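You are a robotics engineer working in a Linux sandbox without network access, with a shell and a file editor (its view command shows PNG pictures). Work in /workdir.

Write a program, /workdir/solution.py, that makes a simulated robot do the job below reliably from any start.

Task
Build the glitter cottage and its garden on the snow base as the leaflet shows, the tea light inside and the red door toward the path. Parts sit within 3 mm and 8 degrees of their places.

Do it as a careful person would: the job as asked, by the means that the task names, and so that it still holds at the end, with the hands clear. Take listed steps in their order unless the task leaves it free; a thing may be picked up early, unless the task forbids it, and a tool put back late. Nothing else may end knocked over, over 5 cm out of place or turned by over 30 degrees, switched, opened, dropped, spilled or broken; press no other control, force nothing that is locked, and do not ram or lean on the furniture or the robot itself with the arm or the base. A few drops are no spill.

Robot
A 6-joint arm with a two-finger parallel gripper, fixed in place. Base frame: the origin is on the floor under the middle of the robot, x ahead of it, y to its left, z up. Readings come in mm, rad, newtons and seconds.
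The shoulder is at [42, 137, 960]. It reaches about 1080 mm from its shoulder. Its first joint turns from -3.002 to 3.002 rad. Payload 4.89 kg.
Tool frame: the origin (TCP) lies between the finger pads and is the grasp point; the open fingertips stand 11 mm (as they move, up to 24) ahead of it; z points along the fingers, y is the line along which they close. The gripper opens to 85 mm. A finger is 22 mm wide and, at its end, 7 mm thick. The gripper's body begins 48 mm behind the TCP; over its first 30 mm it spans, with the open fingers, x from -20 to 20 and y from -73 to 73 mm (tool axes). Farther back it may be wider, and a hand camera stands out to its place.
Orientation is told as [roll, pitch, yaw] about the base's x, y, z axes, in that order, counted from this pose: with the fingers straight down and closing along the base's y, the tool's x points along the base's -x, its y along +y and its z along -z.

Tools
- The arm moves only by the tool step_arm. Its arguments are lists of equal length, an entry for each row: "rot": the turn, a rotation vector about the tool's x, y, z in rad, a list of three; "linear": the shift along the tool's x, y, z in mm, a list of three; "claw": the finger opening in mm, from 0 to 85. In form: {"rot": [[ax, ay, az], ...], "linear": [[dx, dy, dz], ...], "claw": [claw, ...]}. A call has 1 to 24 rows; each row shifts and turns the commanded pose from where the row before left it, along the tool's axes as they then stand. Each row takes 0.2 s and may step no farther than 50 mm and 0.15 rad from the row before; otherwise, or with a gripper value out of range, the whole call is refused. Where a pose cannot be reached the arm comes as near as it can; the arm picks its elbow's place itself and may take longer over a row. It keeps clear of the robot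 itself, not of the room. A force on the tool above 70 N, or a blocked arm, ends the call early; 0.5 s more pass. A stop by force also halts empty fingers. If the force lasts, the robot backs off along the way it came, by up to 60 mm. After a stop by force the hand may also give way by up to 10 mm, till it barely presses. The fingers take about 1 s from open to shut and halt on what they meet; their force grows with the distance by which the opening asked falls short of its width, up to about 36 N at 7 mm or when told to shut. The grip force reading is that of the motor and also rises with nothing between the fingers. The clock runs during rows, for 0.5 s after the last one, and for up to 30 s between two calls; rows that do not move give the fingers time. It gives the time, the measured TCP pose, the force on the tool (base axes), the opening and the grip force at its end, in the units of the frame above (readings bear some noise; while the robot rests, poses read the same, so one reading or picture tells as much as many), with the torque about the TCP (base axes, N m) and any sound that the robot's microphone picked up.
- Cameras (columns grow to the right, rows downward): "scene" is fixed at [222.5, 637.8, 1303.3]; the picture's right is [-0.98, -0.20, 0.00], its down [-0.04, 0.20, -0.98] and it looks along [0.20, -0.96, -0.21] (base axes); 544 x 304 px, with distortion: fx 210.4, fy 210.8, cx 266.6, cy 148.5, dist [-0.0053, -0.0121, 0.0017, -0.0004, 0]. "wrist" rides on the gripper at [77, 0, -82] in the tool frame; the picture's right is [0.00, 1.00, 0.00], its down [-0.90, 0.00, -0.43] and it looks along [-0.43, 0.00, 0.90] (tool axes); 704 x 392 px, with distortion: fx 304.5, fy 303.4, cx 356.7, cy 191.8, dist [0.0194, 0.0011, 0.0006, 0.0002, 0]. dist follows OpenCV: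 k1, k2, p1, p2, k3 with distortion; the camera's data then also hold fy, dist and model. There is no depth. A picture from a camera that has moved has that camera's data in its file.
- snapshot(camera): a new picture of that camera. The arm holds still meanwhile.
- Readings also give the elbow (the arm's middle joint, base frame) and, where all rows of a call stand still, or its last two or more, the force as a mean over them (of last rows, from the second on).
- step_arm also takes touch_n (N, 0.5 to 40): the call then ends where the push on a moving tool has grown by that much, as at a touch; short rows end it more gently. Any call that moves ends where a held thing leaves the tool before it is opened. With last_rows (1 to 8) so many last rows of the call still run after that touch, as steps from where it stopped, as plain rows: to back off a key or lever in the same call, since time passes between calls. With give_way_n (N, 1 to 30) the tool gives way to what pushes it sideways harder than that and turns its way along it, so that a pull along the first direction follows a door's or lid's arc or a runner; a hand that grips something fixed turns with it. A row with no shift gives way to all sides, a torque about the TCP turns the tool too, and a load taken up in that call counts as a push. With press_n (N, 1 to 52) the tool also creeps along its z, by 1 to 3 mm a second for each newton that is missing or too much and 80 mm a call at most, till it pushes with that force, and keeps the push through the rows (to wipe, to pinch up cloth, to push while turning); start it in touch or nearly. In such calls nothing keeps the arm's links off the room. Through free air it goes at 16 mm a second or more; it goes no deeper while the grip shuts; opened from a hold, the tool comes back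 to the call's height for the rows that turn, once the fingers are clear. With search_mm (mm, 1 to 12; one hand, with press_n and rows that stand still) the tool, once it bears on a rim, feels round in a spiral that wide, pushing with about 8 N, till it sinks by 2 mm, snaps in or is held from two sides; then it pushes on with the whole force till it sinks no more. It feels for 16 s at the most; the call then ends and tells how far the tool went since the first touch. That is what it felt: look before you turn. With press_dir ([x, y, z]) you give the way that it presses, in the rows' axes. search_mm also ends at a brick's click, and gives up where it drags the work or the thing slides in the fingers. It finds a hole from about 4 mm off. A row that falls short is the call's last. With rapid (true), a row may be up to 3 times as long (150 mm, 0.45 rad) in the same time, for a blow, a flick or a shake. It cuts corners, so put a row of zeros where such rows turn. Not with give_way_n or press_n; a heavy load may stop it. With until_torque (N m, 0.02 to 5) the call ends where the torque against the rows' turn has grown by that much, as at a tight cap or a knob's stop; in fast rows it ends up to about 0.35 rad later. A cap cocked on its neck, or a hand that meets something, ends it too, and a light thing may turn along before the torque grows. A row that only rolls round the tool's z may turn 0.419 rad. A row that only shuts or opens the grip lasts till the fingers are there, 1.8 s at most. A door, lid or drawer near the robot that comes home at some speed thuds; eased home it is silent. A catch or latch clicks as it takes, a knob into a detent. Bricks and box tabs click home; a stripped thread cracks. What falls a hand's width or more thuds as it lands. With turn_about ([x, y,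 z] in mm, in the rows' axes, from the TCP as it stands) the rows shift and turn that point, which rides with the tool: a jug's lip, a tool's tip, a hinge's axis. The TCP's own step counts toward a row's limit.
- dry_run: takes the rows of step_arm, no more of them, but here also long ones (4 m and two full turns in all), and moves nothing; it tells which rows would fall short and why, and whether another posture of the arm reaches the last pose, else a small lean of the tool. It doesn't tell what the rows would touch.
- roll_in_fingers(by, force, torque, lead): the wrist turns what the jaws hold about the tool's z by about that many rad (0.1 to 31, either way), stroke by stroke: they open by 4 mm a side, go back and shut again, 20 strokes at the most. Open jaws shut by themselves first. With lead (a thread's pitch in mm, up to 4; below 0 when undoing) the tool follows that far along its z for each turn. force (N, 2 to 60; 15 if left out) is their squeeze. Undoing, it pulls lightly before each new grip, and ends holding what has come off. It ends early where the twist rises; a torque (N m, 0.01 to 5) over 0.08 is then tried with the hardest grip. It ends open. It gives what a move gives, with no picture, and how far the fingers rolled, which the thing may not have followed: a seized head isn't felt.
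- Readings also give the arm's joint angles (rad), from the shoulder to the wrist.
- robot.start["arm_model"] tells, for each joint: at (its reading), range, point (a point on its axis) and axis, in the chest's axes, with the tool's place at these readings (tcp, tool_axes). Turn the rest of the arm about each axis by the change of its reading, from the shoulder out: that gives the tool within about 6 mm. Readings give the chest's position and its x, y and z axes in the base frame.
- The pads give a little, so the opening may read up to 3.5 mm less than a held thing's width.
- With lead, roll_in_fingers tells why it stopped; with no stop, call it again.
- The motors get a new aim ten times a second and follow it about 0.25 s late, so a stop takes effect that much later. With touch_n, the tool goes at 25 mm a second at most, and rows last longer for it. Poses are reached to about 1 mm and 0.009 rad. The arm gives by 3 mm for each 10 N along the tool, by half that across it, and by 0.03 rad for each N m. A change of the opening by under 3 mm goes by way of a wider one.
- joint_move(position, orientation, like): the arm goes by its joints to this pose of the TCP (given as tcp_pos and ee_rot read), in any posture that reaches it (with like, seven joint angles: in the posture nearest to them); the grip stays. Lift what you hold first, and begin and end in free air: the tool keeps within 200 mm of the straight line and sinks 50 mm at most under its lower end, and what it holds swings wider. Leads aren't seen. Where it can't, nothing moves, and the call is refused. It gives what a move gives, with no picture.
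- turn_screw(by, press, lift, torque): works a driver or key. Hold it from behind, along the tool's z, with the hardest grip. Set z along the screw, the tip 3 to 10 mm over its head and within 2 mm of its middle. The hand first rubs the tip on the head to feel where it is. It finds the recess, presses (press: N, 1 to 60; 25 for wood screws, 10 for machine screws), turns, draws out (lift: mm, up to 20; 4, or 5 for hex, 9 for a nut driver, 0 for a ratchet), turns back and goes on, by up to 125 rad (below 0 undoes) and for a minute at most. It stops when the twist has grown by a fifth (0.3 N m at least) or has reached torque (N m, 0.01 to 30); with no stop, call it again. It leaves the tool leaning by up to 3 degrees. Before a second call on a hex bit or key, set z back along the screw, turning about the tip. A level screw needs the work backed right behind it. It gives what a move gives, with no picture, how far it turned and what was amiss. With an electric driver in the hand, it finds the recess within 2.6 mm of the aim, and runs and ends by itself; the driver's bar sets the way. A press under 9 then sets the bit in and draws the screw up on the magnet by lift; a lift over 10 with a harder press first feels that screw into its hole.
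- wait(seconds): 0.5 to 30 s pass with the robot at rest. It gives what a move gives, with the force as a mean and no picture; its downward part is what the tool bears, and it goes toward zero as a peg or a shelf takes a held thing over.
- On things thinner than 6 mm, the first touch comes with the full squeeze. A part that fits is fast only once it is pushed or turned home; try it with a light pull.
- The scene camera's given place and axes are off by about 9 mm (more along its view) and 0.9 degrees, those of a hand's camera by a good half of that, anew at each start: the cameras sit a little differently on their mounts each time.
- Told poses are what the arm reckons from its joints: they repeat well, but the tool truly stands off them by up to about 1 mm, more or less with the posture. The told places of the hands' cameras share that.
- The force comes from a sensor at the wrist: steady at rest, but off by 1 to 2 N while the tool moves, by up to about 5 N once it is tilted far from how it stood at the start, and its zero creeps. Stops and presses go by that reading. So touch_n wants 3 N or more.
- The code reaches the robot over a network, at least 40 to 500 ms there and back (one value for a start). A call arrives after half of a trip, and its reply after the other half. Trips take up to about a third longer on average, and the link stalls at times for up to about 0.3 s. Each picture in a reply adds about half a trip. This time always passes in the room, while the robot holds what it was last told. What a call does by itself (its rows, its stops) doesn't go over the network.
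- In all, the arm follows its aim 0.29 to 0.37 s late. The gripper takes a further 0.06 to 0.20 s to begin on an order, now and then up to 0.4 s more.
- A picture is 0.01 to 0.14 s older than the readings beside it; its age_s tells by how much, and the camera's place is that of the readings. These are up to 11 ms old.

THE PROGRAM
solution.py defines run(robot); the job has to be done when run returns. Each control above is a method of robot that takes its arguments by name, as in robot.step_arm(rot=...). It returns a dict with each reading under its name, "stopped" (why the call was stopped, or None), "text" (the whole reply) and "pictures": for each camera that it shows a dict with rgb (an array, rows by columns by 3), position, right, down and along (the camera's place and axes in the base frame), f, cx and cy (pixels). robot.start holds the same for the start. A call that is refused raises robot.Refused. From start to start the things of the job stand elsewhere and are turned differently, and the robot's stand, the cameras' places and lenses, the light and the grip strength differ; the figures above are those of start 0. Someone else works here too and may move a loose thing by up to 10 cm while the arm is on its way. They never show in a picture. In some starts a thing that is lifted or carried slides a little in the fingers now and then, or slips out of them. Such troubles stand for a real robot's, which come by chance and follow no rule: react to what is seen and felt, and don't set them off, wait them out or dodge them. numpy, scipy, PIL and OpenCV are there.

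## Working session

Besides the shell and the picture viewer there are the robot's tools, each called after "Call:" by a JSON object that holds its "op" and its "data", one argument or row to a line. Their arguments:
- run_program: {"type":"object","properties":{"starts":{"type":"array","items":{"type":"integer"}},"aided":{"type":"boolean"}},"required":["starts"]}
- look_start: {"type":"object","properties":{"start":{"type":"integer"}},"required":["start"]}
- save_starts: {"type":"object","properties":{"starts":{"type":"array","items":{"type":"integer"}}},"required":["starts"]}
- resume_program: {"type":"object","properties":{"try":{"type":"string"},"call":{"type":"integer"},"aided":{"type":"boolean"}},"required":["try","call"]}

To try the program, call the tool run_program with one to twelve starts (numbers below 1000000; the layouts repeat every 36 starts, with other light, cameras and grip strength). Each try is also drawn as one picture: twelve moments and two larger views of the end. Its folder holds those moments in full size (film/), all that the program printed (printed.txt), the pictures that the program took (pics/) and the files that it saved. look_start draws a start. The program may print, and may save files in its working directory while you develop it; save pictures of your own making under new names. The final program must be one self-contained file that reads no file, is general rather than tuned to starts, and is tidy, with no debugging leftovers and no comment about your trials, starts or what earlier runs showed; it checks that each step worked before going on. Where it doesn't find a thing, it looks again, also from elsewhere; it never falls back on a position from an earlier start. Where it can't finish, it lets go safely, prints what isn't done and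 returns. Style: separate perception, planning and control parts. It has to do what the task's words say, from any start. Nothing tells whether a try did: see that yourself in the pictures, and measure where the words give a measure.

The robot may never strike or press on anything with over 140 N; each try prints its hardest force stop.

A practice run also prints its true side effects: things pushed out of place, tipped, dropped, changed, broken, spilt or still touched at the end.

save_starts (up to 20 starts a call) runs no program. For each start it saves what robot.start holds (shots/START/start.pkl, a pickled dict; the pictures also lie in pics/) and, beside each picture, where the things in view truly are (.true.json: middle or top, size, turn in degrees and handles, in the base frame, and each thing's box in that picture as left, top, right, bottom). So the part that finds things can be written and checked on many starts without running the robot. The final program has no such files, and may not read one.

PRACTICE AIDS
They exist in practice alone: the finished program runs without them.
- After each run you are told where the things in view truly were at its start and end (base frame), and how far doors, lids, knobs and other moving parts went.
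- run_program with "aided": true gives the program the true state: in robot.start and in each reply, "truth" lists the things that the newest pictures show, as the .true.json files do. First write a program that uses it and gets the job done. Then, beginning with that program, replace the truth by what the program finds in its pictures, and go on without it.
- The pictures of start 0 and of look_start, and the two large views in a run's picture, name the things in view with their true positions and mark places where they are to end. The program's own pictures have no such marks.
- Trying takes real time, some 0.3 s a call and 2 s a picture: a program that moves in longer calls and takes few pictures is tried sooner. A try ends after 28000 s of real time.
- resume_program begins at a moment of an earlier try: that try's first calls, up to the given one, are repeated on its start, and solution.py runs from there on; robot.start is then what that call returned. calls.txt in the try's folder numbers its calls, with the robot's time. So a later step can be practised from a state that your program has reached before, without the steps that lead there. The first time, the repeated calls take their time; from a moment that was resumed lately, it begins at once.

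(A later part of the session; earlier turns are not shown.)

```bash
cd /workdir; cat src/78_hands*
```

```text
class Handling:
    """Picks parts up, puts them down, and slides the base and the rack; each checked by sight and by feel."""

    # Where to aim, beside the place that the pictures give, when a part has met the rim of its seat.
    # Along a slot, aims count away from the end that has touched; the roof's count from the gables' tips.
    SLOT_AIMS = ((0, 0), (0.3, 0), (0.9, 0), (0.3, 0), (0.3, 0.4), (0.3, -0.4), (1.5, 0), (-0.6, 0), (2.1, 0),
                 (0.6, 0.8), (0.6, -0.8))
    ROOF_AIMS = tuple((0, along) for along in (0, 0, 1.6, -1.6, 3.2, -3.2))
    GROOVE_AIMS = tuple((0, across) for across in (0, 0.6, -0.6, 1.2, -1.2, 1.8, -1.8, 2.4, -2.4))
    HOLE_AIMS = ((0, 0), (0, 0)) + tuple(0.6 * heading(angle)[:2] for angle in turns(6)[[0, 3, 1, 4, 2, 5]])
    HOVER = 4.5

    def __init__(self, cell):
        self.cell, self.arm, self.scene = cell, cell.arm, cell.scene
        self.wary = False

    def confirm_surroundings(self, view):
        """Something unexpected in view is worth a new survey, but not twice in a row."""
        self.wary = not self.wary and self.scene.changed(view)
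        if self.wary:
            raise Surprise("something on the table has moved")

    def confirm_held(self, view, clean):
        cell = self.cell
        if not cell.grasp.measure(view, self.scene.things(cell.held), clean) and not cell.grasp.jammed:
            cell.grasp.jammed = True
            raise Trouble(f"the {cell.held.name} does not sit in the hand as it should")
        cell.expect()

    def reach_down(self, hand, grip, rise):
        """From above a pose of the hand, lines the open fingers up and goes down to it by feel."""
        arm, way = self.arm, way_up(hand)
        middle, closing = apply(inverse(grip.pose), grip.middle), unit(hand[:2, 1])
        self.cell.expect(arm.correct(shifted(hand, way * rise)))
        rise = (arm.pose - hand)[2, 3] / way[2]
        arm.settle(middle, apply(hand, middle) + way * rise,
                   np.array([np.array([-closing[1], closing[0]]) / 0.8, closing / 0.4]))
        tips = [apply(hand, fingers_shape(round(opening)).corners) for opening in (arm.claw, grip.width)]
        gap, shut_gap = ((corners[:, 2] - self.scene.floor(corners)).min() / way[2] for corners in tips)
        if not -1 < shut_gap < 3.5:
            return self.cell.expect(arm.shift(-way * rise, 8, touch_n=6))
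        self.cell.expect(arm.shift(-way * (rise - 3), 8, touch_n=6))
        arm.shift(-way * (3 + gap + 3), 0.6, touch_n=3)
        touched = arm.touched
        note("  floor", gap, (arm.pose - hand)[2, 3], touched, arm.force)  #DBG
        self.cell.expect(arm.shift(way * (gap if touched else gap + 3), 3, rest=2))

    def close_on(self, grip):
        """Shuts the fingers: hard on faces, and on a plate's edges only as hard as it takes to hold it."""
        self.arm.grip(grip.width - (3.5 if grip.edgewise else 9))
        if grip.edgewise and self.arm.reply["finger_force"] < 8:
            self.arm.grip(self.arm.claw - 3.1)

    def withdraw(self, rise):
        """Goes up and clear, as far as the arm gets."""
        self.arm.aim = self.arm.pose
        self.arm.shift(way_up(self.arm.pose) * rise, 8)

    def pick(self, part, grip):
        cell, arm, holder = self.cell, self.arm, part.holder
        lift = max(22, part.seat.depth + 8 if part.seat else 0)
        rise = overhead(part.solid, part.rest, grip)
        arm.claw = grip.ajar
        part.tried_grips.append(grip)
        cell.travel(shifted(part.rest @ grip.pose, rise * way_up(part.rest @ grip.pose)))
        views = [cell.look()]
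        for thing in filter(None, (holder, part)):
            cell.confirm(thing, views)
        self.confirm_surroundings(views[0])
        if part.groove is not None:
            arm.claw = max(grip.ajar, 2 * abs(apply(inverse(part.rest), part.corners)[:, 1]).max() + 8)
        try:
            self.reach_down(part.rest @ grip.pose, grip, rise)
            views.append(cell.look())
            cell.confirm(part, views, 2)
            self.close_on(grip)
            note("  gripped", arm.opening, arm.reply["finger_force"], arm.force, off(part.rest @ grip.pose, arm.pose))  #DBG
            tolerance = 0.4 if grip.edgewise and len(part.tried_grips) < 4 else 4
            if not arm.holding or abs(arm.opening - grip.width) > tolerance:
                raise Trouble(f"the fingers did not close on the {part.name}")
        except Trouble:
            arm.grip(max(grip.ajar, arm.opening))
            self.withdraw(rise)
            raise
        cell.grasp, part.holder, part.seat = Grasp(part, grip, arm.pose), None, None
        cell.grasp.measure(cell.look(), self.scene.things(part), clean=True, lifted=False)
        cell.expect(arm.shift(UP * lift, 5))
        view = cell.look()
        seen = cell.grasp.measure(view, self.scene.things(part), clean=True)
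        if not (seen and cell.grasp.firm) or holder and not self.scene.refit(holder, [view], 3):
            arm.shift(UP * -lift, 2, touch_n=5)
            self.let_go(grip.ajar, rise + lift)
            self.scene.lose(part)
            raise Surprise(f"the {part.name} did not come up as it should")
        part.tried_grips.clear()

    def let_go(self, opening, rise):
        self.cell.grasp = None
        self.arm.grip(opening)
        self.withdraw(rise)

    def set_down(self):
        """Lowers the held part right where it is till it bears on something, and lets go."""
        self.lower(self.arm.pose[2, 3] - self.scene.table.height, 4)
        self.let_go(self.cell.grasp.grip.ajar, 80)

    def put(self, place, goal):
        """Takes the held part to a goal, which is given in the frame of the place's holder if it has one."""
        cell, arm, grasp, part, holder = self.cell, self.arm, self.cell.grasp, self.cell.held, place.holder

        def target():
            return holder.pose @ goal if holder else goal

        cell.travel(raised(target(), place.depth + 30) @ inverse(grasp.pose))
        view = cell.look()
        if holder:
            cell.confirm(holder, [view])
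        self.confirm_held(view, clean=True)
        self.confirm_surroundings(view)
        opening = max(grasp.grip.ajar - 4, min(grasp.grip.width + 8, WIDE_OPEN))
        hand = target() @ inverse(grasp.pose)
        if place.seat and not grasp.firm or not cell.motion.passable([hand], cell.motion.bodies(opening), self.scene.things(part), 0):
            raise Trouble(f"the {part.name} has slid too far in the fingers")
        try:
            if holder:
                self.insert(place, target)
            else:
                cell.expect(arm.correct(raised(hand, 22), 10))
                self.lower(22 if grasp.grip.edgewise else 40, 3)
        except Trouble:
            self.withdraw(place.depth + 30)
            raise
        part.pose, part.holder, part.seat = (tipped(part.solid, target()) if place.after else target()), holder, place.seat
        self.let_go(opening, max(place.depth + 30, overhead(part.solid, target(), grasp.grip)))
        view = cell.look()
        if holder:
            cell.confirm(holder, [view], 3)
        cell.confirm(part, [view], 4 if holder else 8)
        note("  seated", off(target(), part.pose))  #DBG
        if place.seat and not part.home:
            self.scene.doubt(part)
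            raise Surprise(f"the {part.name} has not gone all the way into its place")
        if place.seat and part.kind is SIDE_WALL:
            self.scene.measure_sway(view)

    def lower(self, distance, force):
        """Lowers the held part by this distance, or till it bears on something; tells whether it does."""
        self.cell.expect(self.arm.shift(UP * -distance, 1.2, touch_n=force, rest=3), touch_is_fine=True)
        return self.arm.touched

    def line_up(self, place, target, aim, trust_view):
        """Brings the held part just over its guides, by the pictures of both."""
        cell, arm, grasp, kind = self.cell, self.arm, self.cell.grasp, self.cell.held.kind
        for reach in (2, 1.5):
            view = cell.look()
            cell.confirm(place.holder, [view], reach)
            self.confirm_held(view, clean=trust_view)
            if kind is ROOF:
                self.scene.measure_sway(view)
            axes = (place.holder.pose @ place.seat.pose if place.seat else place.holder.pose)[:2, :2].T
            goal = shifted(target(), np.r_[(aim + [0, self.scene.sway * (kind is ROOF)]) @ axes, 0])
            hand = raised(goal, place.depth + self.HOVER) @ inverse(grasp.pose)
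            distance, angle = gap_between(hand, arm.pose)
            if angle > 0.012 or distance > 2.5:
                cell.expect(arm.correct(hand, 10))
            heights = apply(goal, kind.solid.corners)[:, 2]
            foot = kind.solid.corners[heights < heights.min() + 0.5].mean(0)
            tolerance = (1, 0.2) if not place.seat else (0.3, 0.1) if kind.flat else (0.5, 0.5) if kind is ROOF else (0.18, 0.18)
            if not arm.settle(apply(grasp.pose, foot), apply(goal, foot), axes / np.array(tolerance)[:, None]):
                break
        cell.expect()

    def square_gables(self, goal):
        """Moves the roof to and fro by the play of its ribs, which stand the gables upright, and then to the middle."""
        for along in (2, -2, 0):
            hand = goal @ frame((0, along, 8)) @ inverse(self.cell.grasp.pose)
            self.cell.expect(self.arm.correct(hand, 2, touch_n=5, rest=2), touch_is_fine=True)
            note("  square", (inverse(goal) @ self.arm.pose @ self.cell.grasp.pose)[:3, 3], self.arm.force)  #DBG

    def insert(self, place, target):
        """Lowers the held part into its guides; where it meets their rim, it lifts and aims again."""
        cell, arm, grasp, kind = self.cell, self.arm, self.cell.grasp, self.cell.held.kind

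        def height():
            return (arm.pose @ grasp.pose - target())[2, 3]

        def hover(beside=0 * UP):
            return shifted(target(), beside + UP * (place.depth + self.HOVER)) @ inverse(grasp.pose)

        if not place.seat:
            cell.expect(arm.correct(raised(hover(5.5 * place.holder.pose[:3, 1]), 22), 10))
            if self.lower(22 + self.HOVER + 5, 2.5):
                note("  rail", height() - place.depth)  #DBG
                grasp.shift_by(arm.pose[2, :3] * (place.depth - height() - 0.5))
            cell.expect(arm.shift(UP * (place.depth + self.HOVER - height()), 2))
        cell.expect(arm.correct(hover(), 5, touch_n=5), touch_is_fine=True)
        aims = (self.GROOVE_AIMS if not place.seat else self.SLOT_AIMS if kind.flat
                else self.ROOF_AIMS if kind is ROOF else self.HOLE_AIMS)
        touched_end, first_target = 0, target()
        for misses, aim in enumerate(np.array(() if arm.touched else aims)):
            if misses == 3:
                grasp.readings.clear()      # the earlier pictures may have misled
            self.line_up(place, target, aim * [-touched_end or 1, 1], trust_view=misses >= 3)
            if gap_between(first_target, target())[0] > 3:     # the part hangs lower than it seems, and drags its holder
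                break
            cell.expect(arm.follow([], rest=2))
            free_force, free_torque = arm.force, arm.torque
            self.lower(height() - place.depth + 2.5, 12 if place.seat else 3)
            force = arm.force - free_force
            note("  entry", aim, height(), force, touched_end)  #DBG
            if force[2] < 2.5:
                if kind is ROOF:
                    self.square_gables(target())
                self.lower(height() + 2, 6 if place.seat else 3)
                note("  down", height(), arm.force - free_force)  #DBG
                if height() < np.clip(place.depth - 3 - grasp.slide, 2.5, 7):
                    return
            elif kind.flat and place.seat and not touched_end:
                torque = arm.torque - free_torque + np.cross((arm.pose - target())[:3, 3], force)
                touched_end = np.sign(np.cross(UP, torque) @ (place.holder.pose @ place.seat.pose)[:3, 0])
            note("  JAM")  #DBG
            cell.expect(arm.shift(UP * (max(place.depth - height(), 0) + self.HOVER + 0.5), 2))
        grasp.jammed = True
        raise Trouble(f"the {cell.held.name} does not go into its place")

    def transfer(self, transfer):
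        place = transfer.place
        goal = inverse(place.holder.pose) @ transfer.goal if place.holder else transfer.goal
        if not self.cell.grasp:
            self.pick(transfer.part, transfer.grip)
        self.put(place, goal)

    def push(self, push):
        """Pushes a part along; where it ends is left to the next survey."""
        cell, arm, part = self.cell, self.arm, push.part
        arm.claw = 0.0
        cell.travel(raised(part.pose @ push.grip.pose, 50))
        cell.confirm(part, [cell.look()])
        try:
            self.reach_down(part.pose @ push.grip.pose, push.grip, 50)
            start = arm.pose
            arm.shift(push.shift + 5 * unit(push.shift), 5, touch_n=5)
            note("  pushed", arm.touched, (arm.pose - start)[:3, 3], arm.force)  #DBG
            part.pose = shifted(part.pose, (arm.pose - start)[:3, 3])
            arm.shift(-3 * unit(push.shift))
        finally:
            self.scene.lose(part)
            self.withdraw(50)

    def slide(self, slide):
        cell, arm, thing, grip = self.cell, self.arm, slide.thing, slide.grip
        arm.claw = grip.ajar
        cell.travel(raised(thing.pose @ grip.pose, 50))
        view = cell.look()
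        cell.confirm(thing, [view])
        self.confirm_surroundings(view)
        try:
            self.reach_down(thing.pose @ grip.pose, grip, 50)
            self.close_on(grip)
            note("  slide grip", arm.opening, arm.reply["finger_force"], arm.force)  #DBG
            hold = inverse(thing.pose) @ arm.aim
            cell.expect(arm.follow([pose @ hold for pose in line_of_poses(thing.pose, slide.goal, 4, 0.025)], touch_n=15))
            note("  slid", arm.opening, arm.reply["finger_force"], arm.force)  #DBG
            self.scene.move(thing, slide.goal)
        finally:
            self.let_go(grip.ajar, 50)
        cell.confirm(thing, [cell.look()], 8)
```

```bash
cd /workdir; cat src/80_job*
```

```text
# =============================================================================
# The job
# =============================================================================

# By how much the hand's generous shape may overlap light things.
ROOMY, TIGHT = (0.0, 3.0), (6.0, 9.0)


class Job:
    """Fills the seats in the leaflet's order; after any trouble it looks at everything again and plans anew."""

    PATIENCE = 30   # what may be spent on one seat: a move costs 1, a trouble 1 more, and an impasse 5 more

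    def __init__(self, robot):
        self.cell = Cell(robot)
        self.scene = self.cell.scene
        self.planner = Planner(self.cell.motion)
        self.handling = Handling(self.cell)
        self.homes = {}
        self.hemmed = None      # a loose part for whose sake seated ones have been taken off
        self.calibrated = self.surveyed = self.inspected = False

    @property
    def open_seats(self):
        return [seat for seat in LEAFLET_ORDER if not self.scene.is_filled(seat)]

    def home(self, thing):
        return self.homes.get(thing, thing.pose)

    def is_stray(self, part):
        return part is self.hemmed or self.scene.on_base(part)

    def hindrances(self, seat):
        """The parts that are out of order and hold up the work on a seat."""
        return [part for part in self.scene.parts if part.pose is not None and not part.holder
                and (self.is_stray(part) or part.kind is seat.kind and not part.standing)]

    def transfer(self, transfer):
        note("  plan", transfer.part.name, transfer.cost, np.degrees(np.arccos(min(1, -transfer.grip.pose[2, 2]))), transfer.grip.width,  #DBG
             "seat" if transfer.place.seat else transfer.goal[:3, 3])  #DBG
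        self.handling.transfer(transfer)
        if transfer.part is self.hemmed:
            self.hemmed = None

    def clear_away(self, part, away_from):
        transfer = next(self.planner.errand(part).asides([away_from]), None)
        if not transfer:
            raise Impasse(f"the {part.name} is in the way of the {away_from.name}")
        self.transfer(transfer)

    def slide(self, slide):
        """Slides the base or the rack, or else first takes away one of the parts in its way."""
        self.homes.setdefault(slide.thing, slide.thing.pose)
        if slide.blockers:
            return self.clear_away(slide.blockers[0], slide.thing.at(slide.goal))
        note("  plan slide", slide.thing.name, off(slide.thing.pose, slide.goal))  #DBG
        self.handling.slide(slide)

    def rack_return(self):
        """The slide that puts the rack back, if it was moved and is no longer needed nearer."""
        rack, home = self.scene.rack, self.home(self.scene.rack)
        distance, angle = gap_between(rack.pose, home)
        orderly = all(part.pose is not None and part.standing for part in self.scene.parts if part.kind.flat)
        if (distance > 8 or angle > 0.06) and orderly and self.planner.plates_in_reach(home, 8):
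            return self.planner.slide_to(rack, home)
        return None

    def put_down(self, seat=None):
        """Takes the held part to the seat if it is gripped well enough for that, else to any safe place."""
        part, grasp = self.cell.held, self.cell.grasp
        errand = self.planner.errand(part)
        ready = seat and part.kind is seat.kind and grasp.grip.precise and grasp.firm and not (grasp.jammed or part.faceless)
        transfer = ready and errand.held(grasp.actual, seat) or errand.held(grasp.actual)
        if not transfer:
            raise Impasse(f"there is no place to put the {part.name} down")
        self.transfer(transfer)

    def fill(self, seat):
        """Makes one move toward filling a seat. What has fallen, or is in the way of the build, comes first."""
        scene, planner = self.scene, self.planner
        loose = [part for part in scene.parts if part.pose is not None and not part.home]
        for part in loose:
            if not (part.holder or part.standing):
                scene.bed(part, 1.2)
        strays = [part for part in loose if self.is_stray(part)]
        parts = [part for part in loose if part.kind is seat.kind]
        if strays and strays[0] not in parts:
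            return self.clear_away(strays[0], scene.base)
        parts = strays[:1] or [part for part in parts if not part.standing] or parts
        if not parts:
            raise Impasse(f"the {seat.kind.name} is not in sight")
        slide = self.rack_return() if scene.riders(scene.base) or strays else planner.base_slide(self.home(scene.base))
        if slide:
            return self.slide(slide)
        for part in parts:
            if part.faceless and part.standing:
                self.cell.find_nose(part)
        transfer = planner.direct(parts, seat)
        slide = not transfer and seat.kind.flat and parts[0].standing and planner.rack_slide(self.home(scene.rack))
        if slide:
            return self.slide(slide)
        transfer = transfer or planner.staged(parts, seat) or next(filter(None, (planner.unblocking(part, seat) for part in parts)), None)
        if transfer:
            return self.transfer(transfer)
        slide = not strays and planner.base_slide(self.home(scene.base))
        if not slide:
            raise Impasse(f"the arm finds no way to bring the {seat.kind.name} to its place")
        self.slide(slide)

    def dismantle(self, seat):
        """Takes a seated part off again, to get at one that has come to rest close to the build."""
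        for part in self.hindrances(seat):
            if transfer := self.planner.dismantling(part):
                self.hemmed = part
                return self.transfer(transfer)
        raise Impasse("there is nothing to take off")

    def dislodge(self, seat):
        """Carries or else pushes the fallen part that holds up the work to somewhere else, to plan anew from there."""
        errands = [self.planner.errand(part) for part in self.hindrances(seat) if not part.standing]
        if transfer := next((transfer for errand in errands for transfer in errand.asides([])), None):
            return self.transfer(transfer)
        push = next(filter(None, (errand.push() for errand in errands)), None)
        if not push:
            raise Impasse(f"the arm finds no way to bring the {seat.kind.name} to its place")
        note("  plan push", push.part.name, push.shift)  #DBG
        self.surveyed = False
        self.handling.push(push)

    def first_possible(self, seat, *moves):
        """Makes the first of the moves that has a way, each with the least of its overlaps that gives it one."""
        motion, impasses = self.cell.motion, []
        for move, brushes in moves:
            for motion.brush in brushes:
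                try:
                    return move(seat)
                except Impasse as impasse:
                    impasses.append(impasse)
                finally:
                    motion.brush = 0.0
        raise impasses[-1]

    def work_on(self, seat):
        self.first_possible(seat, (self.fill, ROOMY), (self.dismantle, ROOMY[-1:]), (self.fill, TIGHT),
                            (self.dislodge, ROOMY + TIGHT))

    def advance(self):
        """Does the next thing that there is to do."""
        seat = next(iter(self.open_seats), None)
        if not self.calibrated:
            self.cell.calibrate(self.cell.find_table())
            self.calibrated = True
        elif not self.surveyed:
            self.cell.survey()
            self.surveyed = True
        elif self.cell.grasp:
            self.first_possible(seat, (self.put_down, ROOMY + TIGHT))
        elif seat:
            self.work_on(seat)
        elif slide := self.rack_return():
            self.slide(slide)
        else:
            self.inspected = self.surveyed = self.cell.inspect()

    def build(self):
        """Works till the build has passed its inspection, or patience with one seat runs out. Gives the last trouble."""
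        spent, reason = np.zeros(len(LEAFLET_ORDER) + 1), "too many moves"
        while not self.inspected:
            left = len(self.open_seats)
            if spent[left] >= self.PATIENCE:
                return reason
            if not spent[left]: note("==", self.open_seats[0].kind.name if left else "end", self.cell.arm.reply["clock"])  #DBG
            try:
                spent[left] += 1 if self.surveyed else 0.1
                self.advance()
            except Exception as trouble:    # also where a fit or a plan broke down: the answer is to look again
                note("TROUBLE", trouble, "" if isinstance(trouble, Trouble) else "BUG " + _tb.format_exc())  #DBG
                spent[left] += 5 if isinstance(trouble, Impasse) else 1
                self.surveyed &= bool(self.cell.grasp) and not isinstance(trouble, Surprise)
                reason = str(trouble)
        return None

    def finish(self):
        """Sets down what is still held, and takes the hand away."""
        for step in (self.put_down, self.handling.set_down, self.cell.stand_clear):
            if self.calibrated and (self.cell.grasp or step == self.cell.stand_clear):
                    step()

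    def run(self):
        reason = self.build()
        self.finish()
        if reason:
            print(f"Stopped: {reason}.")
        for seat in self.open_seats:
            print(f"Not done: the {seat.kind.name} is not in its place.")
        rack = self.scene.rack
        if rack in self.homes and rack.pose is not None and gap_between(rack.pose, self.homes[rack])[0] > 30:
            print("Not done: the rack is not back where it stood.")


def run(robot):
    Job(robot).run()
```

```bash
cd /workdir; cat src/75_cell*; cat dev/st.py | head -60
```

```text
class Cell:
    """The arm, the scene and the grasp: moves and looks that keep the three in step."""

    def __init__(self, robot):
        self.start = robot.start
        self.arm = Arm(robot)
        self.scene = Scene()
        self.motion = Motion(Kinematics(robot.start), self.scene)
        self.grasp = None
        self.surveys = 0

    @property
    def held(self):
        return self.grasp.part if self.grasp else None

    @property
    def load(self):
        return (self.held, self.grasp.pose) if self.grasp else None

    def expect(self, stop=None, touch_is_fine=False):
        """Raises Trouble if a move was stopped or the held part has left the hand."""
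        part = self.held
        if part:
            part.pose = self.arm.pose @ self.grasp.pose
        if part and ("left the tool" in (stop or "") or not self.arm.holding):
            self.grasp = None
            self.scene.lose(part)
            raise Surprise(f"the {part.name} slipped out of the fingers")
        if stop and not (touch_is_fine and self.arm.touched):
            raise Surprise(stop)

    def go(self, poses, **options):
        self.arm.aim = self.arm.pose
        self.expect(self.arm.follow(poses, **options))

    def travel(self, goal):
        """Goes to a pose by a clear way; a hand that is hemmed in first backs out upward, by feel."""
        arm, motion = self.arm, self.motion
        opening = max(arm.claw, arm.opening)
        route = motion.route(arm.pose, goal, opening, self.load)
        if not route and arm.pose[2, 3] < self.scene.table.height + 200:
            arm.aim = arm.pose
            self.expect(arm.shift(way_up(arm.pose) * 50, 5, touch_n=8))
            route = motion.route(arm.pose, goal, opening, self.load)
        if not route:
            raise Trouble("no clear way for the arm")
        self.go(route)

    def confirm(self, thing, views, reach=6.0):
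        if not self.scene.refit(thing, views, reach):
            if isinstance(thing, Part):
                self.scene.doubt(thing)
            raise Surprise(f"the {thing.name} is not where it was")

    def look(self):
        self.expect()
        return self.arm.picture()

    def find_table(self):
        """Rises, and looks from higher up till the table, the base and the leaflet are found."""
        arm, scene, kinematics = self.arm, self.scene, self.motion.kinematics
        ground = green_ground([arm.view, View(self.start["pictures"]["scene"])], USUAL_TABLE_HEIGHT)
        bearing = np.arctan2(*np.median(ground, axis=0)[::-1]) if len(ground) else 0.0
        wrist = np.r_[arm.pose[:2, 3], kinematics.origin[2] + 520]
        views = []
        for yaw in (bearing, bearing + 0.7, bearing - 0.7):
            rotation = hand_rotation(yaw, 0.25)
            self.go(kinematics.sweep(arm.pose, frame(wrist + kinematics.tool_length * rotation[:, 2], rotation)))
            views.append(self.look())
            if len(green_ground(views, USUAL_TABLE_HEIGHT)) > 6000:
                break
        else:
            raise Trouble("the table is not in sight")
        for side in (0.15, -0.15, 0.4, -0.4):
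            scene.table = table = Table.around(green_ground(views, USUAL_TABLE_HEIGHT), USUAL_TABLE_HEIGHT)
            pose = self.motion.overlook(table.point(-1.15, side, 560), table.point(0.15, side), arm.mount)
            self.go(kinematics.sweep(arm.pose, pose))
            views.append(self.look())
            for rise in (0, -30, 30, -60, 60) if side != 0.15 else ():
                height = USUAL_TABLE_HEIGHT + rise
                scene.table = Table.around(green_ground(views, height), height)
                search = Search(views[-2:], scene.table)
                if scene.find_base(search, 12):
                    search.explain([scene.base])
                    if scene.find_leaflet(search):
                        return views
        raise Trouble("the snow base and the leaflet are not in sight")

    def calibrate(self, far_views):
        """Looks at the base from several sides to learn how the camera sits on the hand."""
        scene = self.scene
        poses = self.motion.viewpoints(scene.base.pose[:3, 3], (210, 270), (0.15, 0.5, 0.8), self.arm.mount, headroom=125)
        if len(poses) < 5:
            raise Trouble("no room to look at the snow base")
        distances = norm((poses @ self.arm.mount)[:, :3, 3] - scene.base.pose[:3, 3])
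        chosen, novelty = [], np.full(len(poses), 1.0)
        for _ in range(5):
            chosen.append(poses[np.argmax(novelty / distances ** 2)])
            novelty = np.minimum(novelty if len(chosen) > 1 else np.inf, norm(norm(poses[:, :3, :3] - chosen[-1][:3, :3])))
        views = []
        for index in np.argsort(self.motion.kinematics.solve(chosen)[0][:, 5]):
            self.travel(chosen[index])
            views.append(self.look())
        told_mount = self.arm.mount.copy()
        support = calibrate(scene.base, views, [scene.base_in(view) for view in views])
        note("calibrated", support, self.arm.mount[:3, 3], scene.base.pose[:3, 3])  #DBG
        if support < 0.8:
            self.arm.mount[:] = told_mount
            raise Trouble("the pictures of the snow base do not agree")
        height = scene.base.pose[2, 3] - BASE_HEIGHT
        scene.table = Table.around(green_ground(far_views, height), height)

    def look_around(self, target, count, distances, tilts, headroom):
        """Yields so many views of a point, each from as new a side as the arm reaches."""
        poses = self.motion.viewpoints(target, distances, tilts, self.arm.mount, headroom=headroom)
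        if not len(poses):
            poses = self.motion.viewpoints(target, (260, 320, 380), (0.3, 0.6, 0.9), self.arm.mount, headroom=headroom)
        cameras = poses.reshape(-1, 4, 4) @ self.arm.mount
        merits = np.array([-norm(camera[:3, 3] - target) / 400 - 0.2 * abs(camera[2, 0])
                           - 0.4 * (cast(self.scene.things(), camera[:3, 3], camera[None, :3, 2])[0][0]
                                    < norm(camera[:3, 3] - target) - 25) for camera in cameras])
        novelty = np.ones(len(poses))
        for _ in range(min(count, len(poses))):
            best = np.argmax(novelty + merits)
            novelty = np.minimum(novelty, norm(cameras[:, :3, 2] - cameras[best, :3, 2]) / 1.5)
            self.travel(poses[best])
            yield self.look()

    def survey(self):
        """Looks over the whole table, each time from somewhere else, and finds everything on it."""
        scene, table, views = self.scene, self.scene.table, []
        drift = (0.0, 0.3, -0.25)[self.surveys % 3]
        self.surveys += 1
        for eye, target in (((-1.1, 0.55, 420), (-0.1, 0.5)), ((-0.6, 0.05, 440), (0.05, 0.0)),
                            ((-1.0, -0.35, 400), (-0.1, -0.5)), ((-0.4, -0.45, 380), (0.25, -0.6))):
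            depth = max(eye[0] + drift, -0.7 if self.grasp else -2)
            eye = table.point(depth, eye[1] * (1 - abs(drift)), eye[2] + 100 * abs(drift))
            self.travel(self.motion.overlook(eye, table.point(*target), self.arm.mount))
            views.append(self.look())
            if self.grasp:
                views[-1].load = [apply(self.grasp.pose, piece.corners) for piece in self.held.solid.pieces]
            else:
                self.arm.claw = WIDE_OPEN
        if not scene.find_all(views, self.held):
            raise Trouble("the base, the rack or the leaflet is not in sight")
        if not self.grasp and self.find_missing(views):
            for part in scene.parts[::-1]:
                if part.seat:
                    scene.verify(part, views)
            self.find_missing(views)

    def find_missing(self, far_views):
        """Looks closely at the likeliest places for each part that is in doubt. Tells whether all were found."""
        scene = self.scene
        for part in filter(scene.in_doubt, scene.parts):
            targets = [] if part.pose is None else [part.centre]
            part.forget()
            for target in targets + scene.likely_places(part, far_views):
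                note("  seed", part.name, target)  #DBG
                views = list(self.look_around(target, 3, (200, 245, 290), (0.15, 0.45, 0.75), HOUSE_HEIGHT + 10))
                if views and scene.find_fallen(part, target, views):
                    break
        missing = {part.kind for part in scene.parts if part.pose is None}
        scene.doubted = {kind: point for kind, point in scene.doubted.items() if kind in missing}
        return not missing

    def find_nose(self, snowman):
        """Looks at the snowman from its sides, and then from above, till its face shows beyond doubt."""
        views = []
        for tilts in ((0.6, 0.85), (0.15, 0.3)):
            for view in self.look_around(snowman.centre, 2, (150, 200), tilts, 80):
                views.append(view)
                self.confirm(snowman, views)
                sureness = self.scene.find_nose(snowman, views)
                snowman.nose_seen = sureness > 0.1
                if sureness > 0.25:
                    return

    def inspect(self):
        """Looks at the build from three sides. Tells whether every part that shows is in its seat."""
        scene = self.scene
        views = list(self.look_around(scene.base.pose[:3, 3] + UP * 30, 3, (260, 310), (0.6, 0.9), 150))
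        self.confirm(scene.base, views)
        scene.align(scene.base.pose, views)
        for part in scene.parts[::-1]:
            scene.verify(part, views, close=True)
        return all(part.home for part in scene.parts)

    def stand_clear(self):
        table = self.scene.table
        self.travel(self.motion.overlook(table.point(-1.0, 0, 420), table.point(0, 0), self.arm.mount))
"""rebuilds the scene, view and grasp at a logged picture"""
from common import *
from replay import Replay
load("0","1","2","3","4","5","6")
ECHO=False
def note(*a):
    if ECHO: print(*["%.2f"%x if isinstance(x,(float,np.floating)) else x for x in a])
def off(a,b):
    s=as_six(inverse(a)@b); return "(%.2f %.2f %.2f | %.0f %.0f %.0f)"%(*s[:3],*(1000*s[3:]))
class Log:
    def __init__(s,run): s.R=Replay(run); s.S=pickle.load(open(s.R.dir+'/states.pkl','rb')); s.run=run
    def truth(s,i):
        T=s.R.log[i-1][2].get('truth') or []; return T['things'] if isinstance(T,dict) else T
    def view(s,i):
        d=s.S[i]; b=type('B',(),dict(grey=d['grey'],gain=d['gain'])); return View(s.R.picture(i-1),d['hand'],d['mount'],d['opening'],b)
    def scene(s,i):
        d=s.S[i]; sc=Scene(); sc.table=d['table'] and Table(*d['table']); big=[sc.base,sc.rack,sc.leaflet]
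        for t,p in zip(big+sc.parts,d['poses']): t.pose=p
        for p,h,k in zip(sc.parts,d['holders'],d['seats']): p.holder=None if h is None else big[h]; p.seat=None if k is None else LEAFLET_ORDER[k]
        return sc
    def held(s,i,sc):
        d=s.S[i]['grasp']; return d and (sc.parts[d['part']],Grip(**d['grip']),d['pose'])
def bgr(v): return np.clip((v.light*v.gain*.17)**(1/2.2)*255,0,255).astype('u1')[:,:,::-1].copy()
def show(ims,n=2): cv2.imwrite('/workdir/view/a.png',sheet(ims,n))
```

```bash
cd /workdir; cat src/40_scene*
```

```text
# =============================================================================
# Perception: what is where
# =============================================================================

# How far a thing may be off its known pose: along and around the axes of a pivot.
ROUND_ON_TABLE = (4, 4, 0.4, 0.002, 0.002, 0.001)
FLAT_ON_TABLE = (4, 4, 0.4, 0.002, 0.002, 0.05)
IN_GROOVE = (4, 1.2, 0.4, 0.03, 0.003, 0.015)
IN_SEAT = (0.5, 0.5, 3, 0.03, 0.03, 0.01)
ON_GABLES = (2, 2, 2, 0.03, 0.03, 0.04)
FALLEN = (4, 4, 0.1, 0.003, 0.003, 0.05)
IN_SLOT = (0.4, 0.2, 0.3, 0.03, 0.003, 0.005)
SHOVED = (2, 2, 0.5, 0.002, 0.002, 0.02)


@dataclass(eq=False)
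class Part(Thing):
    """A part of the kit. It is loose, stands in the rack or the base (its holder), or is held."""
    kind: Kind = None
    holder: Thing = None
    seat: Seat = None
    nose_seen: bool = False
    tried_grips: list = field(default_factory=list)     # since it was last lifted

    @property
    def standing(self):
        """Whether it is the right way up, and in a groove or slot if it needs one."""
        return lean_of(self.pose) < 0.2 and (self.holder is not None or not self.kind.flat)

    def forget(self):
        self.pose, self.holder, self.seat, self.nose_seen = None, None, None, False

    @property
    def home(self):
        """Whether it sits all the way down in a seat."""
        if not self.seat:
            return False
        offset = apply(inverse(self.holder.pose @ self.seat.pose), self.centre) - self.solid.centre
        return norm(offset[:2]) < 2.8 and offset[2] < (4.2 if self.kind.round else 2.8)

    @property
    def faceless(self):
        """Whether it has a front that has not been seen yet."""
        return self.kind is SNOWMAN and not self.nose_seen

    @property
    def groove(self):
        """The frame of the floor of the rack's groove under it; None if it is not in the rack."""
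        if self.holder is None or self.seat:
            return None
        x, y, _ = apply(inverse(self.holder.pose), self.centre)
        return self.holder.pose @ frame((x, min(GROOVES, key=lambda groove: abs(groove - y)), RACK_FLOOR))

    @property
    def rest(self):
        """The pose at which it is gripped: a plate that leans in a groove comes square between the pads."""
        groove = self.groove
        if groove is None:
            return self.pose
        local = inverse(groove) @ self.pose
        local = frame(rotation=swing(local[:3, 1], [0, np.sign(local[1, 1]), 0])) @ local
        return groove @ shifted(local, [0, -local[1, 3], 0])

    @property
    def play(self):
        """How far it may be off its pose, and the pivot for that."""
        if self.seat:
            return ON_GABLES if self.kind is ROOF else IN_SEAT, self.pose
        if self.holder is not None:
            return IN_GROOVE, self.groove
        if self.standing:
            return ROUND_ON_TABLE if self.kind.round else FLAT_ON_TABLE, self.pose
        return FALLEN, frame(self.centre)


class Grasp:
    """A part in the hand, and how it sits there by the pictures taken since it last slid."""

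    SLIDING = (3, 0.6, 3, 0.01, 0.03, 0.01)

    def __init__(self, part, grip, hand):
        self.part, self.grip = part, grip
        self.pivot = frame(apply(inverse(grip.pose), grip.middle))
        self.first = self.anchor = self.offset_of(inverse(hand) @ part.rest) * [1, 0, 1, 0, 1, 0]
        self.readings = []
        self.jammed = False

    def pose_at(self, offset):
        return self.pivot @ nudge(offset) @ inverse(self.grip.pose @ self.pivot)

    def offset_of(self, pose):
        return as_six(inverse(self.pivot) @ pose @ self.grip.pose @ self.pivot)

    @property
    def offset(self):
        return np.median(self.readings, axis=0) if self.readings else self.anchor

    @property
    def pose(self):
        """The part's pose in the tool frame."""
        return self.pose_at(self.offset)

    @property
    def actual(self):
        """The grip as it is, rather than as it was meant."""
        return replace(self.grip, pose=inverse(self.pose), middle=apply(inverse(self.pose), self.pivot[:3, 3]))

    @property
    def slide(self):
        """How far the part has slid since it was gripped."""
        return norm((self.anchor - self.first)[:3])

    @property
    def firm(self):
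        """Whether the part has slid too little to need a new grip."""
        return self.slide < 7.5 and abs((self.anchor - self.first)[4]) < 0.15

    def shift_by(self, shift):
        """Notes that the part sits elsewhere by this shift, in the tool frame."""
        self.anchor, self.readings = self.offset + np.r_[shift, 0, 0, 0], []

    def fitted(self, view, others, offset, spread, reach):
        """Fits the part from this offset; the fit's pose is in the tool frame."""
        result = fit(self.part.at(view.hand @ self.pose_at(offset)), [view], others, spread, reach, view.hand @ self.pivot)
        return replace(result, pose=inverse(view.hand) @ result.pose)

    def slide_seen(self, view, others):
        """The pose to which the view shows the part to have slid, or None."""
        if self.part.kind.flat and not self.grip.edgewise:
            pivot = self.actual.middle * [1, 0, 1]
            slide, gain = slide_of_plate(view, self.part.at(view.hand @ self.pose), pivot)
            note("  rim", slide[::2], gain)  #DBG
            return self.pose @ frame(pivot) @ nudge(slide) @ frame(-pivot) if gain > 3.3 else None
        kept = self.fitted(view, others, self.offset, np.array(self.grip.play) / 2, 1)
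        down, spread = np.r_[-view.hand[2, :3] * [1, 0, 1], 0, 0, 0], np.maximum(self.SLIDING, self.grip.play)
        slid = max((self.fitted(view, others, self.offset + drop * down, spread, 5)
                    for drop in ((0,) if kept.support > 0.6 else (0, 6, 12))), key=lambda result: result.proof)
        moved = norm(apply(slid.pose, self.part.solid.corners) - apply(self.pose, self.part.solid.corners)).max()
        note("  kept", kept.support, kept.amount, "slid", slid.support, slid.proof - kept.proof, moved)  #DBG
        better = slid.proof > max(kept.proof, 0) + 10 and slid.support > kept.support + 0.25
        return slid.pose if better and moved > 1.5 else None

    def measure(self, view, others, clean, lifted=True):
        """Takes in a view, which counts for the pose only if it is clean or shows a slide.

        Tells whether the part is in the hand as it is thought to be, as far as the view shows.
        """
        slid = self.slide_seen(view, others) if lifted and not self.part.kind.bristly else None
        if slid is not None:
            self.anchor, self.readings = self.offset_of(slid), []
            note("  SLID", (self.anchor - self.first) * [1, 1, 1, 1e3, 1e3, 1e3])  #DBG
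        result = self.fitted(view, others, self.anchor, self.grip.play, 2)
        note("  held", self.offset_of(result.pose) * [1, 1, 1, 1e3, 1e3, 1e3], result.support, result.amount)  #DBG
        if clean or not self.readings:
            self.readings.append(self.offset_of(result.pose))
        return result.support > 0.25 or result.amount < 20


class Scene:
    """The table and all that is on it, as last seen."""

    def __init__(self):
        self.table = None
        self.base = Thing("snow base", base_shape())
        self.rack = Thing("rack", rack_shape())
        self.leaflet = Thing("leaflet", leaflet_shape())
        self.parts = [Part(seat.kind.name, seat.kind.solid, kind=seat.kind) for seat in LEAFLET_ORDER]
        self.doubted = {}       # for the kinds of part that have been missed: where
        self.sway = 0.0         # how far the gables' tips lean along the ridge

    def things(self, *but):
        return [thing for thing in [self.base, self.rack, self.leaflet] + self.parts
                if thing.pose is not None and thing not in but]

    def doubt(self, part):
        self.doubted[part.kind] = part.centre
        part.holder = part.seat = None

    def lose(self, part):
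        self.doubt(part)
        part.forget()

    def in_doubt(self, part):
        """Whether a part is missing, or lies loose near where one of its kind was missed."""
        return part.pose is None or not part.holder and norm((part.centre - self.doubted.get(part.kind, np.inf))[:2]) < 150

    def riders(self, holder):
        return [part for part in self.parts if part.holder is holder]

    def is_filled(self, seat):
        return any(part.seat is seat and part.home for part in self.parts)

    def on_base(self, part):
        return (abs(apply(inverse(self.base.pose) @ part.pose, part.solid.probes)[:, :2]) < self.base.solid.high[:2] - 4).all(1).any()

    def move(self, thing, pose):
        """Notes a thing's new pose; what stands on it goes along."""
        for part in self.riders(thing):
            part.pose = pose @ inverse(thing.pose) @ part.pose
        thing.pose = pose

    def assembly(self, thing, pose):
        """A thing and its riders as they would stand with the thing at this pose."""
        return [thing.at(pose)] + [part.at(pose @ inverse(thing.pose) @ part.pose) for part in self.riders(thing)]

    def fit_at(self, thing, pose, views, spread, reach, pivot=None):
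        """Fits a thing from a guessed pose, with its riders along."""
        others = self.things(thing, *self.riders(thing)) + self.assembly(thing, pose)[1:]
        return fit(thing.at(pose), views, others, spread, reach, pivot)

    def refit(self, thing, views, reach=6.0):
        """Brings a thing's pose up to date if the views show it near there, and tells whether they do.

        The rack, which its plates may hide, also passes where too little of it is in view.
        """
        if isinstance(thing, Part):
            (spread, pivot), least = thing.play, 0.3 if thing.seat or thing.kind.bristly else 0.45
        else:
            spread, pivot, least = SHOVED, None, 0.6 if thing is self.base and reach > 3 else 0.45
        result = self.fit_at(thing, thing.pose, views, spread, reach, pivot)
        note("  refit", thing.name, off(thing.pose, result.pose), result.support, result.amount)  #DBG
        if result.support > least:
            self.move(thing, result.pose)
        return result.support > least or thing is self.rack and result.amount < 60

    def measure_sway(self, view):
        """Notes how far the gables lean in their slots, if the view shows enough of them."""
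        gables = [part for part in self.riders(self.base) if part.kind in (DOOR_GABLE, WINDOW_GABLE)]
        fits = [fit(gable, [view], self.things(), IN_SLOT, 3) for gable in gables]
        sways = [(apply(inverse(self.base.pose) @ result.pose, UP * gable.solid.high[2]) - gable.seat.pose[:3, 3])[1]
                 for gable, result in zip(gables, fits)]
        weights = [max(result.proof, 0) for result in fits]
        note("  sway", np.array(sways), np.array(weights))  #DBG
        if sum(weights) > 20:
            self.sway = np.average(sways, weights=weights)

    def align(self, pose, views):
        """If the views show the base near this pose, notes that and shifts each by the little that it is off."""
        fits = [self.fit_at(self.base, pose, [view], (2, 2, 0.5, 0.002, 0.002, 0.004), 5) for view in views]
        note("base", [round(float(f.support), 2) for f in fits], pose[:3, 3])  #DBG
        if np.average([result.support for result in fits], weights=[result.amount + 1 for result in fits]) < 0.68:
            return False
        self.move(self.base, pose)
        for view, result in zip(views, fits):
            if result.support > 0.6:
                view.hand = pose @ inverse(result.pose) @ view.hand
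        return True

    def find_base(self, search, rise=0.5):
        base, views = self.base, search.views
        for guess in itertools.islice(search.candidates(self.assembly(base, frame(UP * BASE_HEIGHT)), turns(72), 300), 2):
            fits = [self.fit_at(base, guess @ upright(0, 0, BASE_HEIGHT, yaw), views, (10, 10, rise, 0.002, 0.002, 0.1), 10)
                    for yaw in turns(2)]
            if self.align(max(fits, key=lambda result: result.support).pose, views):
                return True
        return False

    def base_in(self, view):
        """Where one view shows the bare base, even if the camera's told place is well off."""
        guesses = Search([view], self.table).candidates([self.base.at(frame(UP * BASE_HEIGHT))], [yaw_of(self.base.pose)], 300)
        poses = [self.base.pose] + [raised(guess, BASE_HEIGHT) for guess in itertools.islice(guesses, 1)]
        fits = [fit(self.base.at(pose), [view], [], (10, 10, 10, 0.02, 0.02, 0.05), 14) for pose in poses]
        return max(fits, key=lambda result: result.support).pose

    def find_leaflet(self, search):
        yaws = self.table.yaw + np.linspace(-0.6, 0.6, 25)
        for guess in itertools.islice(search.candidates([self.leaflet.at(np.eye(4))], yaws), 1):
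            fits = [self.fit_at(self.leaflet, guess @ frame((0, slip, 0)), search.views, (8, 8, 1, 0.002, 0.004, 0.05), 12)
                    for slip in range(-36, 37, 12)]
            self.leaflet.pose = max(fits, key=lambda result: result.support).pose
            note("leaflet", self.leaflet.pose[:3, 3], agreement(self.leaflet, search.views, self.things()))  #DBG
            return agreement(self.leaflet, search.views, self.things())[0] > 0.2
        return False

    def find_rack(self, search):
        """The rack's rails look alike, so of its likely places the one counts that also explains its plates."""
        rack, views = self.rack, search.views
        yaws = turns(36, np.pi) + self.table.yaw - np.pi
        guess = next(search.candidates([rack.at(np.eye(4))], yaws), None)
        if guess is None:
            return False
        plates = [part for part in self.parts if part.kind.flat and part.pose is None]
        starts = [guess @ frame((0, slip, 0)) for slip in range(-24, 25, 8)] + [rack.pose] * (rack.pose is not None)
        fits = [fit(rack.at(start), views[:3], self.things(rack), FLAT_ON_TABLE, 6) for start in starts]
        tried, best = [], (0.5, rack.pose, None)
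        for result in sorted(fits, key=lambda result: -result.support):
            if len(tried) < 3 and all(gap_between(result.pose, pose)[0] > 3 for pose in tried):
                tried.append(result.pose)
                rack.pose = result.pose
                merit = self.find_plates(views)
                result = fit(rack, views[:3], self.things(), FLAT_ON_TABLE, 2)
                note("rack", result.pose[:2, 3], result.support, merit)  #DBG
                if result.support + merit > best[0]:
                    best = result.support + merit, result.pose, [part.pose for part in plates]
                for part in plates:
                    part.pose = part.holder = None
        rack.pose = best[1]
        for part, pose in zip(plates, best[2] or ()):
            part.pose, part.holder = pose, None if pose is None else rack
        return best[2] is not None

    def find_plates(self, views):
        """Tells which plate stands in which groove of the rack; gives the sum of their supports."""
        total = 0.0
        for groove in GROOVES:
            place = self.rack.pose @ frame((0, groove, RACK_FLOOR))
            missing = {part.kind: part for part in self.parts if part.kind.flat and part.pose is None}
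            guesses = [(part, place @ upright(0, 0, 0, yaw))
                       for part in missing.values() for yaw in turns(2 // part.kind.alike)]
            merits = [np.prod(agreement(part.at(pose), views, self.things()))
                      + 4 * np.prod(agreement(part.at(pose), views, self.things(), ["red", "pane"]))
                      for part, pose in guesses]
            if guesses and max(merits) > 0:
                part, pose = guesses[np.argmax(merits)]
                result = self.fit_at(part, pose, views, IN_GROOVE, 5)
                if result.support > 0.45:
                    part.pose, part.holder = result.pose, self.rack
                    total += result.support
        return total

    def find_loose(self, part, search):
        best, floor = None, 0.75
        for guess in itertools.islice(search.candidates([part.at(np.eye(4))], [0] if part.kind.round else turns(24, np.pi)), 4):
            result = self.fit_at(part, guess, search.views, ROUND_ON_TABLE if part.kind.round else FLAT_ON_TABLE, 5)
            match, area = agreement(part.at(result.pose), search.views, self.things())
            merit = result.support + min(match, 0.3)
            note("  loose", part.name, result.pose[:2, 3], result.support, match, area)  #DBG
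            if merit > floor and match > 0.05 and area > 100:
                best, floor = result.pose, merit
            if floor > 1.05:
                break
        part.pose = best

    def verify(self, part, views, close=False):
        """Forgets a part unless the views show it where it was, or show too little to tell. Close views also measure it."""
        result = fit(part, views, self.things(), part.play[0], 2.5, part.play[1])
        match, shift = agreement(part, views, self.things())[0], norm(part.at(result.pose).centre - part.centre)
        note("  shows", part.name, result.support, result.amount, match, off(part.pose, result.pose))  #DBG
        if result.amount > 40 and (result.support + min(match, 0.3) < 0.6 or shift > 6):
            self.lose(part)
        elif close and result.amount > 100:
            part.pose = result.pose

    def find_all(self, views, held=None):
        """Finds the large things and the standing parts afresh. Tells whether the large things were all there."""
        stood = {part: part.centre for part in self.parts if part is not held and part.pose is not None
                 and not part.seat and (part.standing or part.kind in self.doubted)}
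        for part in stood:
            part.forget()
        if not self.find_base(Search(views, self.table)):
            return False
        for part in self.parts[::-1]:
            if part is not held and part.pose is not None and not part.seat:
                self.verify(part, views)
        search = Search(views, self.table)
        search.explain(self.things(self.rack, self.leaflet, held))
        for thing, find in ((self.leaflet, self.find_leaflet), (self.rack, self.find_rack)):
            if not find(search):
                return False
            search.explain([thing] + self.riders(thing))
        for kind in (ROOF, TEA_LIGHT, SNOWMAN, CREAM_TREE, GREEN_TREE, LANTERN):
            for part in self.parts:
                if part.kind is kind and part.pose is None:
                    self.find_loose(part, search)
                    search.explain([part] if part.pose is not None else [])
        for part, point in stood.items():
            if part.pose is None and all(norm(other.centre - point) > 10 for other in self.things()):
                self.doubted.setdefault(part.kind, point)
        self.table.learn_walls(self.rack, [thing for thing in self.things(self.leaflet, held) if lean_of(thing.pose) < 0.2])
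        return True

    def free_seats(self, kind):
        return [seat for seat in LEAFLET_ORDER if seat.kind is kind and all(part.seat is not seat for part in self.parts)]

    def seats_near(self, kind, point):
        """The poses of the free seats near a point."""
        poses = [self.base.pose @ seat.pose for seat in self.free_seats(kind)]
        return [pose for pose in poses if norm((pose[:3, 3] - point)[:2]) < 110]

    def likely_places(self, part, views):
        """Points at which a missing part may lie: by the views, and by where it was missed."""
        missed = self.doubted.get(part.kind)
        seeds = list(itertools.islice(self.hunt(part, views).seeds(missed), 3))
        if missed is not None and self.table.margin(missed) > 0:
            below = np.r_[missed[:2], self.floor(missed[None])[0] + 15]
            seeds[1:1] = [below] + [apply(pose, part.solid.centre) for pose in self.seats_near(part.kind, missed)]
        return [seed for index, seed in enumerate(seeds) if all(norm((seed - other)[:2]) > 40 for other in seeds[:index])]

    def find_fallen(self, part, target, views):
        """Looks for a part, any way up, in close views of a point. Tells whether it is there."""
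        hunt = self.hunt(part, views)
        seeds = [target] + [seed for seed in itertools.islice(hunt.seeds(target), 1) if 15 < norm(seed - target) < 130]
        pose, rating = max((hunt.best(seed, self.seats_near(part.kind, seed)) for seed in seeds), key=lambda rated: rated[1])
        note("  fallen", part.name, part.at(pose).centre, np.degrees(lean_of(pose)), rating)  #DBG
        if rating > 0.6:
            part.pose = pose
            self.find_support(part)
            self.table.learn_walls(self.rack, [part])
        return rating > 0.6

    def find_support(self, part):
        """Works out whether a part has come to rest in a seat, in a groove or on the level, and poses it so."""
        kind, centre = part.kind, part.centre
        for seat, yaw in itertools.product(self.free_seats(kind), turns(kind.alike)):
            seated = part.at(spun(self.base.pose @ seat.pose, yaw))
            if norm((seated.centre - centre)[:2]) < 5 and gap_between(seated.pose, part.pose)[1] < 0.15 and not part.faceless:
                part.holder, part.seat = self.base, seat
                return
        rotation, local = part.pose[:3, :3], apply(inverse(self.rack.pose), part.corners)
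        foot = local[local[:, 2].argmin()]
        if (kind.flat and abs(rotation[:, 1] @ self.rack.pose[:3, 1]) > 0.99 and foot[2] < RACK_FLOOR + 4
                and abs(foot[0]) < 75 and min(abs(foot[1] - groove) for groove in GROOVES) < 4):
            part.holder = self.rack
            return
        axis = rotation[:, 1 if kind.flat else 2]
        if abs(axis[2]) > np.cos(0.05 if kind.flat else 0.12):
            rotation = swing(axis * np.sign(axis[2]), UP) @ rotation
        elif kind.round:
            rotation = rotation @ turn(UP * wrap(np.arctan2(rotation[2, 1], rotation[2, 0]), 2 * np.pi / kind.sides))
        part.pose = frame(centre - rotation @ kind.solid.centre, rotation)
        self.bed(part, 3)

    def bed(self, part, tolerance):
        """Poses a part that is about as high as its floor right on it."""
        probes = apply(part.pose, part.solid.probes)
        clearance = (probes[:, 2] - self.floor(probes)).min()
        if abs(clearance) < tolerance:
            part.pose = raised(part.pose, -clearance)

    def floor(self, points):
        """The height of the table, the base or the rack's floor under points."""
        heights = np.full(points.shape[:-1], self.table.height)
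        for thing, top in ((self.base, 0), (self.rack, RACK_FLOOR)):
            local = apply(inverse(thing.pose), points)
            inside = (abs(local[..., :2]) < thing.solid.high[:2] - 2).all(-1)
            heights[inside] = (points[..., 2] - local[..., 2] + top)[inside]
        return heights

    def hunt(self, part, views):
        return Hunt(part, views, self.things(part), self.table, self.floor)

    def changed(self, view):
        """Whether, near the hand, the view shows something on the bare table, or bare table in a thing's stead."""
        prospect = Prospect(view, self.things(), self.table)
        points, bare = prospect.points, prospect.colours == "table"
        covered = ~bare & (prospect.colours != "shade")
        green = likeness(prospect.coarse(view.tones), "table")
        odd = np.where(bare, (ndimage.distance_transform_edt(bare) * prospect.cell > 10) & (green < 0.1),
                       (ndimage.distance_transform_edt(covered) * prospect.cell > 7) & (green > 0.6))
        odd &= (norm((points - view.hand[:3, 3])[..., :2]) < 140) & (self.table.margin(points) > 25) & ~prospect.unknown
        odd = ndimage.binary_opening(odd & (prospect.coarse(view.fingers(12)) == 0), np.ones((2, 2)))
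        note("  odd", (prospect.cell[odd] ** 2).sum())  #DBG
        return (prospect.cell[odd] ** 2).sum() > 150

    def face_signs(self, snowman, view):
        """For each of 120 turns of the snowman: how well a view shows its orange nose and its two dark eyes there."""
        def ring(radius, height):
            points = apply(snowman.pose, [radius * heading(yaw - np.pi / 2) + UP * height for yaw in turns(120)])
            pixels, clear = in_sight(view, points)
            depth, _, colour = cast(self.things(), view.eye, unit(points - view.eye))
            clear &= (depth > norm(points - view.eye)) | (colour == "carrot")
            return view.read(view.tones, pixels[None])[0].T, clear & ~np.isin(colour, ("wood", "amber", "straw", "socket", "pane"))

        nose = np.mean([clear * (np.clip(np.minimum(yellow, 0.3 - green), 0.05, 0.5) - 0.17)
                        for (green, yellow, _), clear in (ring(radius, 37) for radius in (11.5, 12.5, 13.5))], axis=0)
        (_, _, light), clear = ring(10.1, 40.2)
        darker = np.minimum(np.roll(light, 4), np.roll(light, -4)) - light
        spots = (np.clip(darker, 0, 0.5) - 0.12) * ndimage.minimum_filter1d(clear, 13, mode="wrap")
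        return ndimage.gaussian_filter1d(nose + (np.roll(spots, 6) + np.roll(spots, -6)) / 2, 1, mode="wrap")

    def find_nose(self, snowman, views):
        """Turns the snowman's pose to where the views show its face, else to its hidden side. Tells how sure that is."""
        yaws, score = turns(120), sum(self.face_signs(snowman, view) for view in views)
        best = np.argmax(score + 0.05 * ndimage.gaussian_filter1d(score, 10, mode="wrap"))
        snowman.pose = spun(snowman.pose, yaws[best])
        note("nose", np.degrees(yaw_of(snowman.pose)), score[best], score[abs(wrap(yaws - yaws[best])) > 0.3].max())  #DBG
        return score[best] - max(0, score[abs(wrap(yaws - yaws[best])) > 0.3].max())
```

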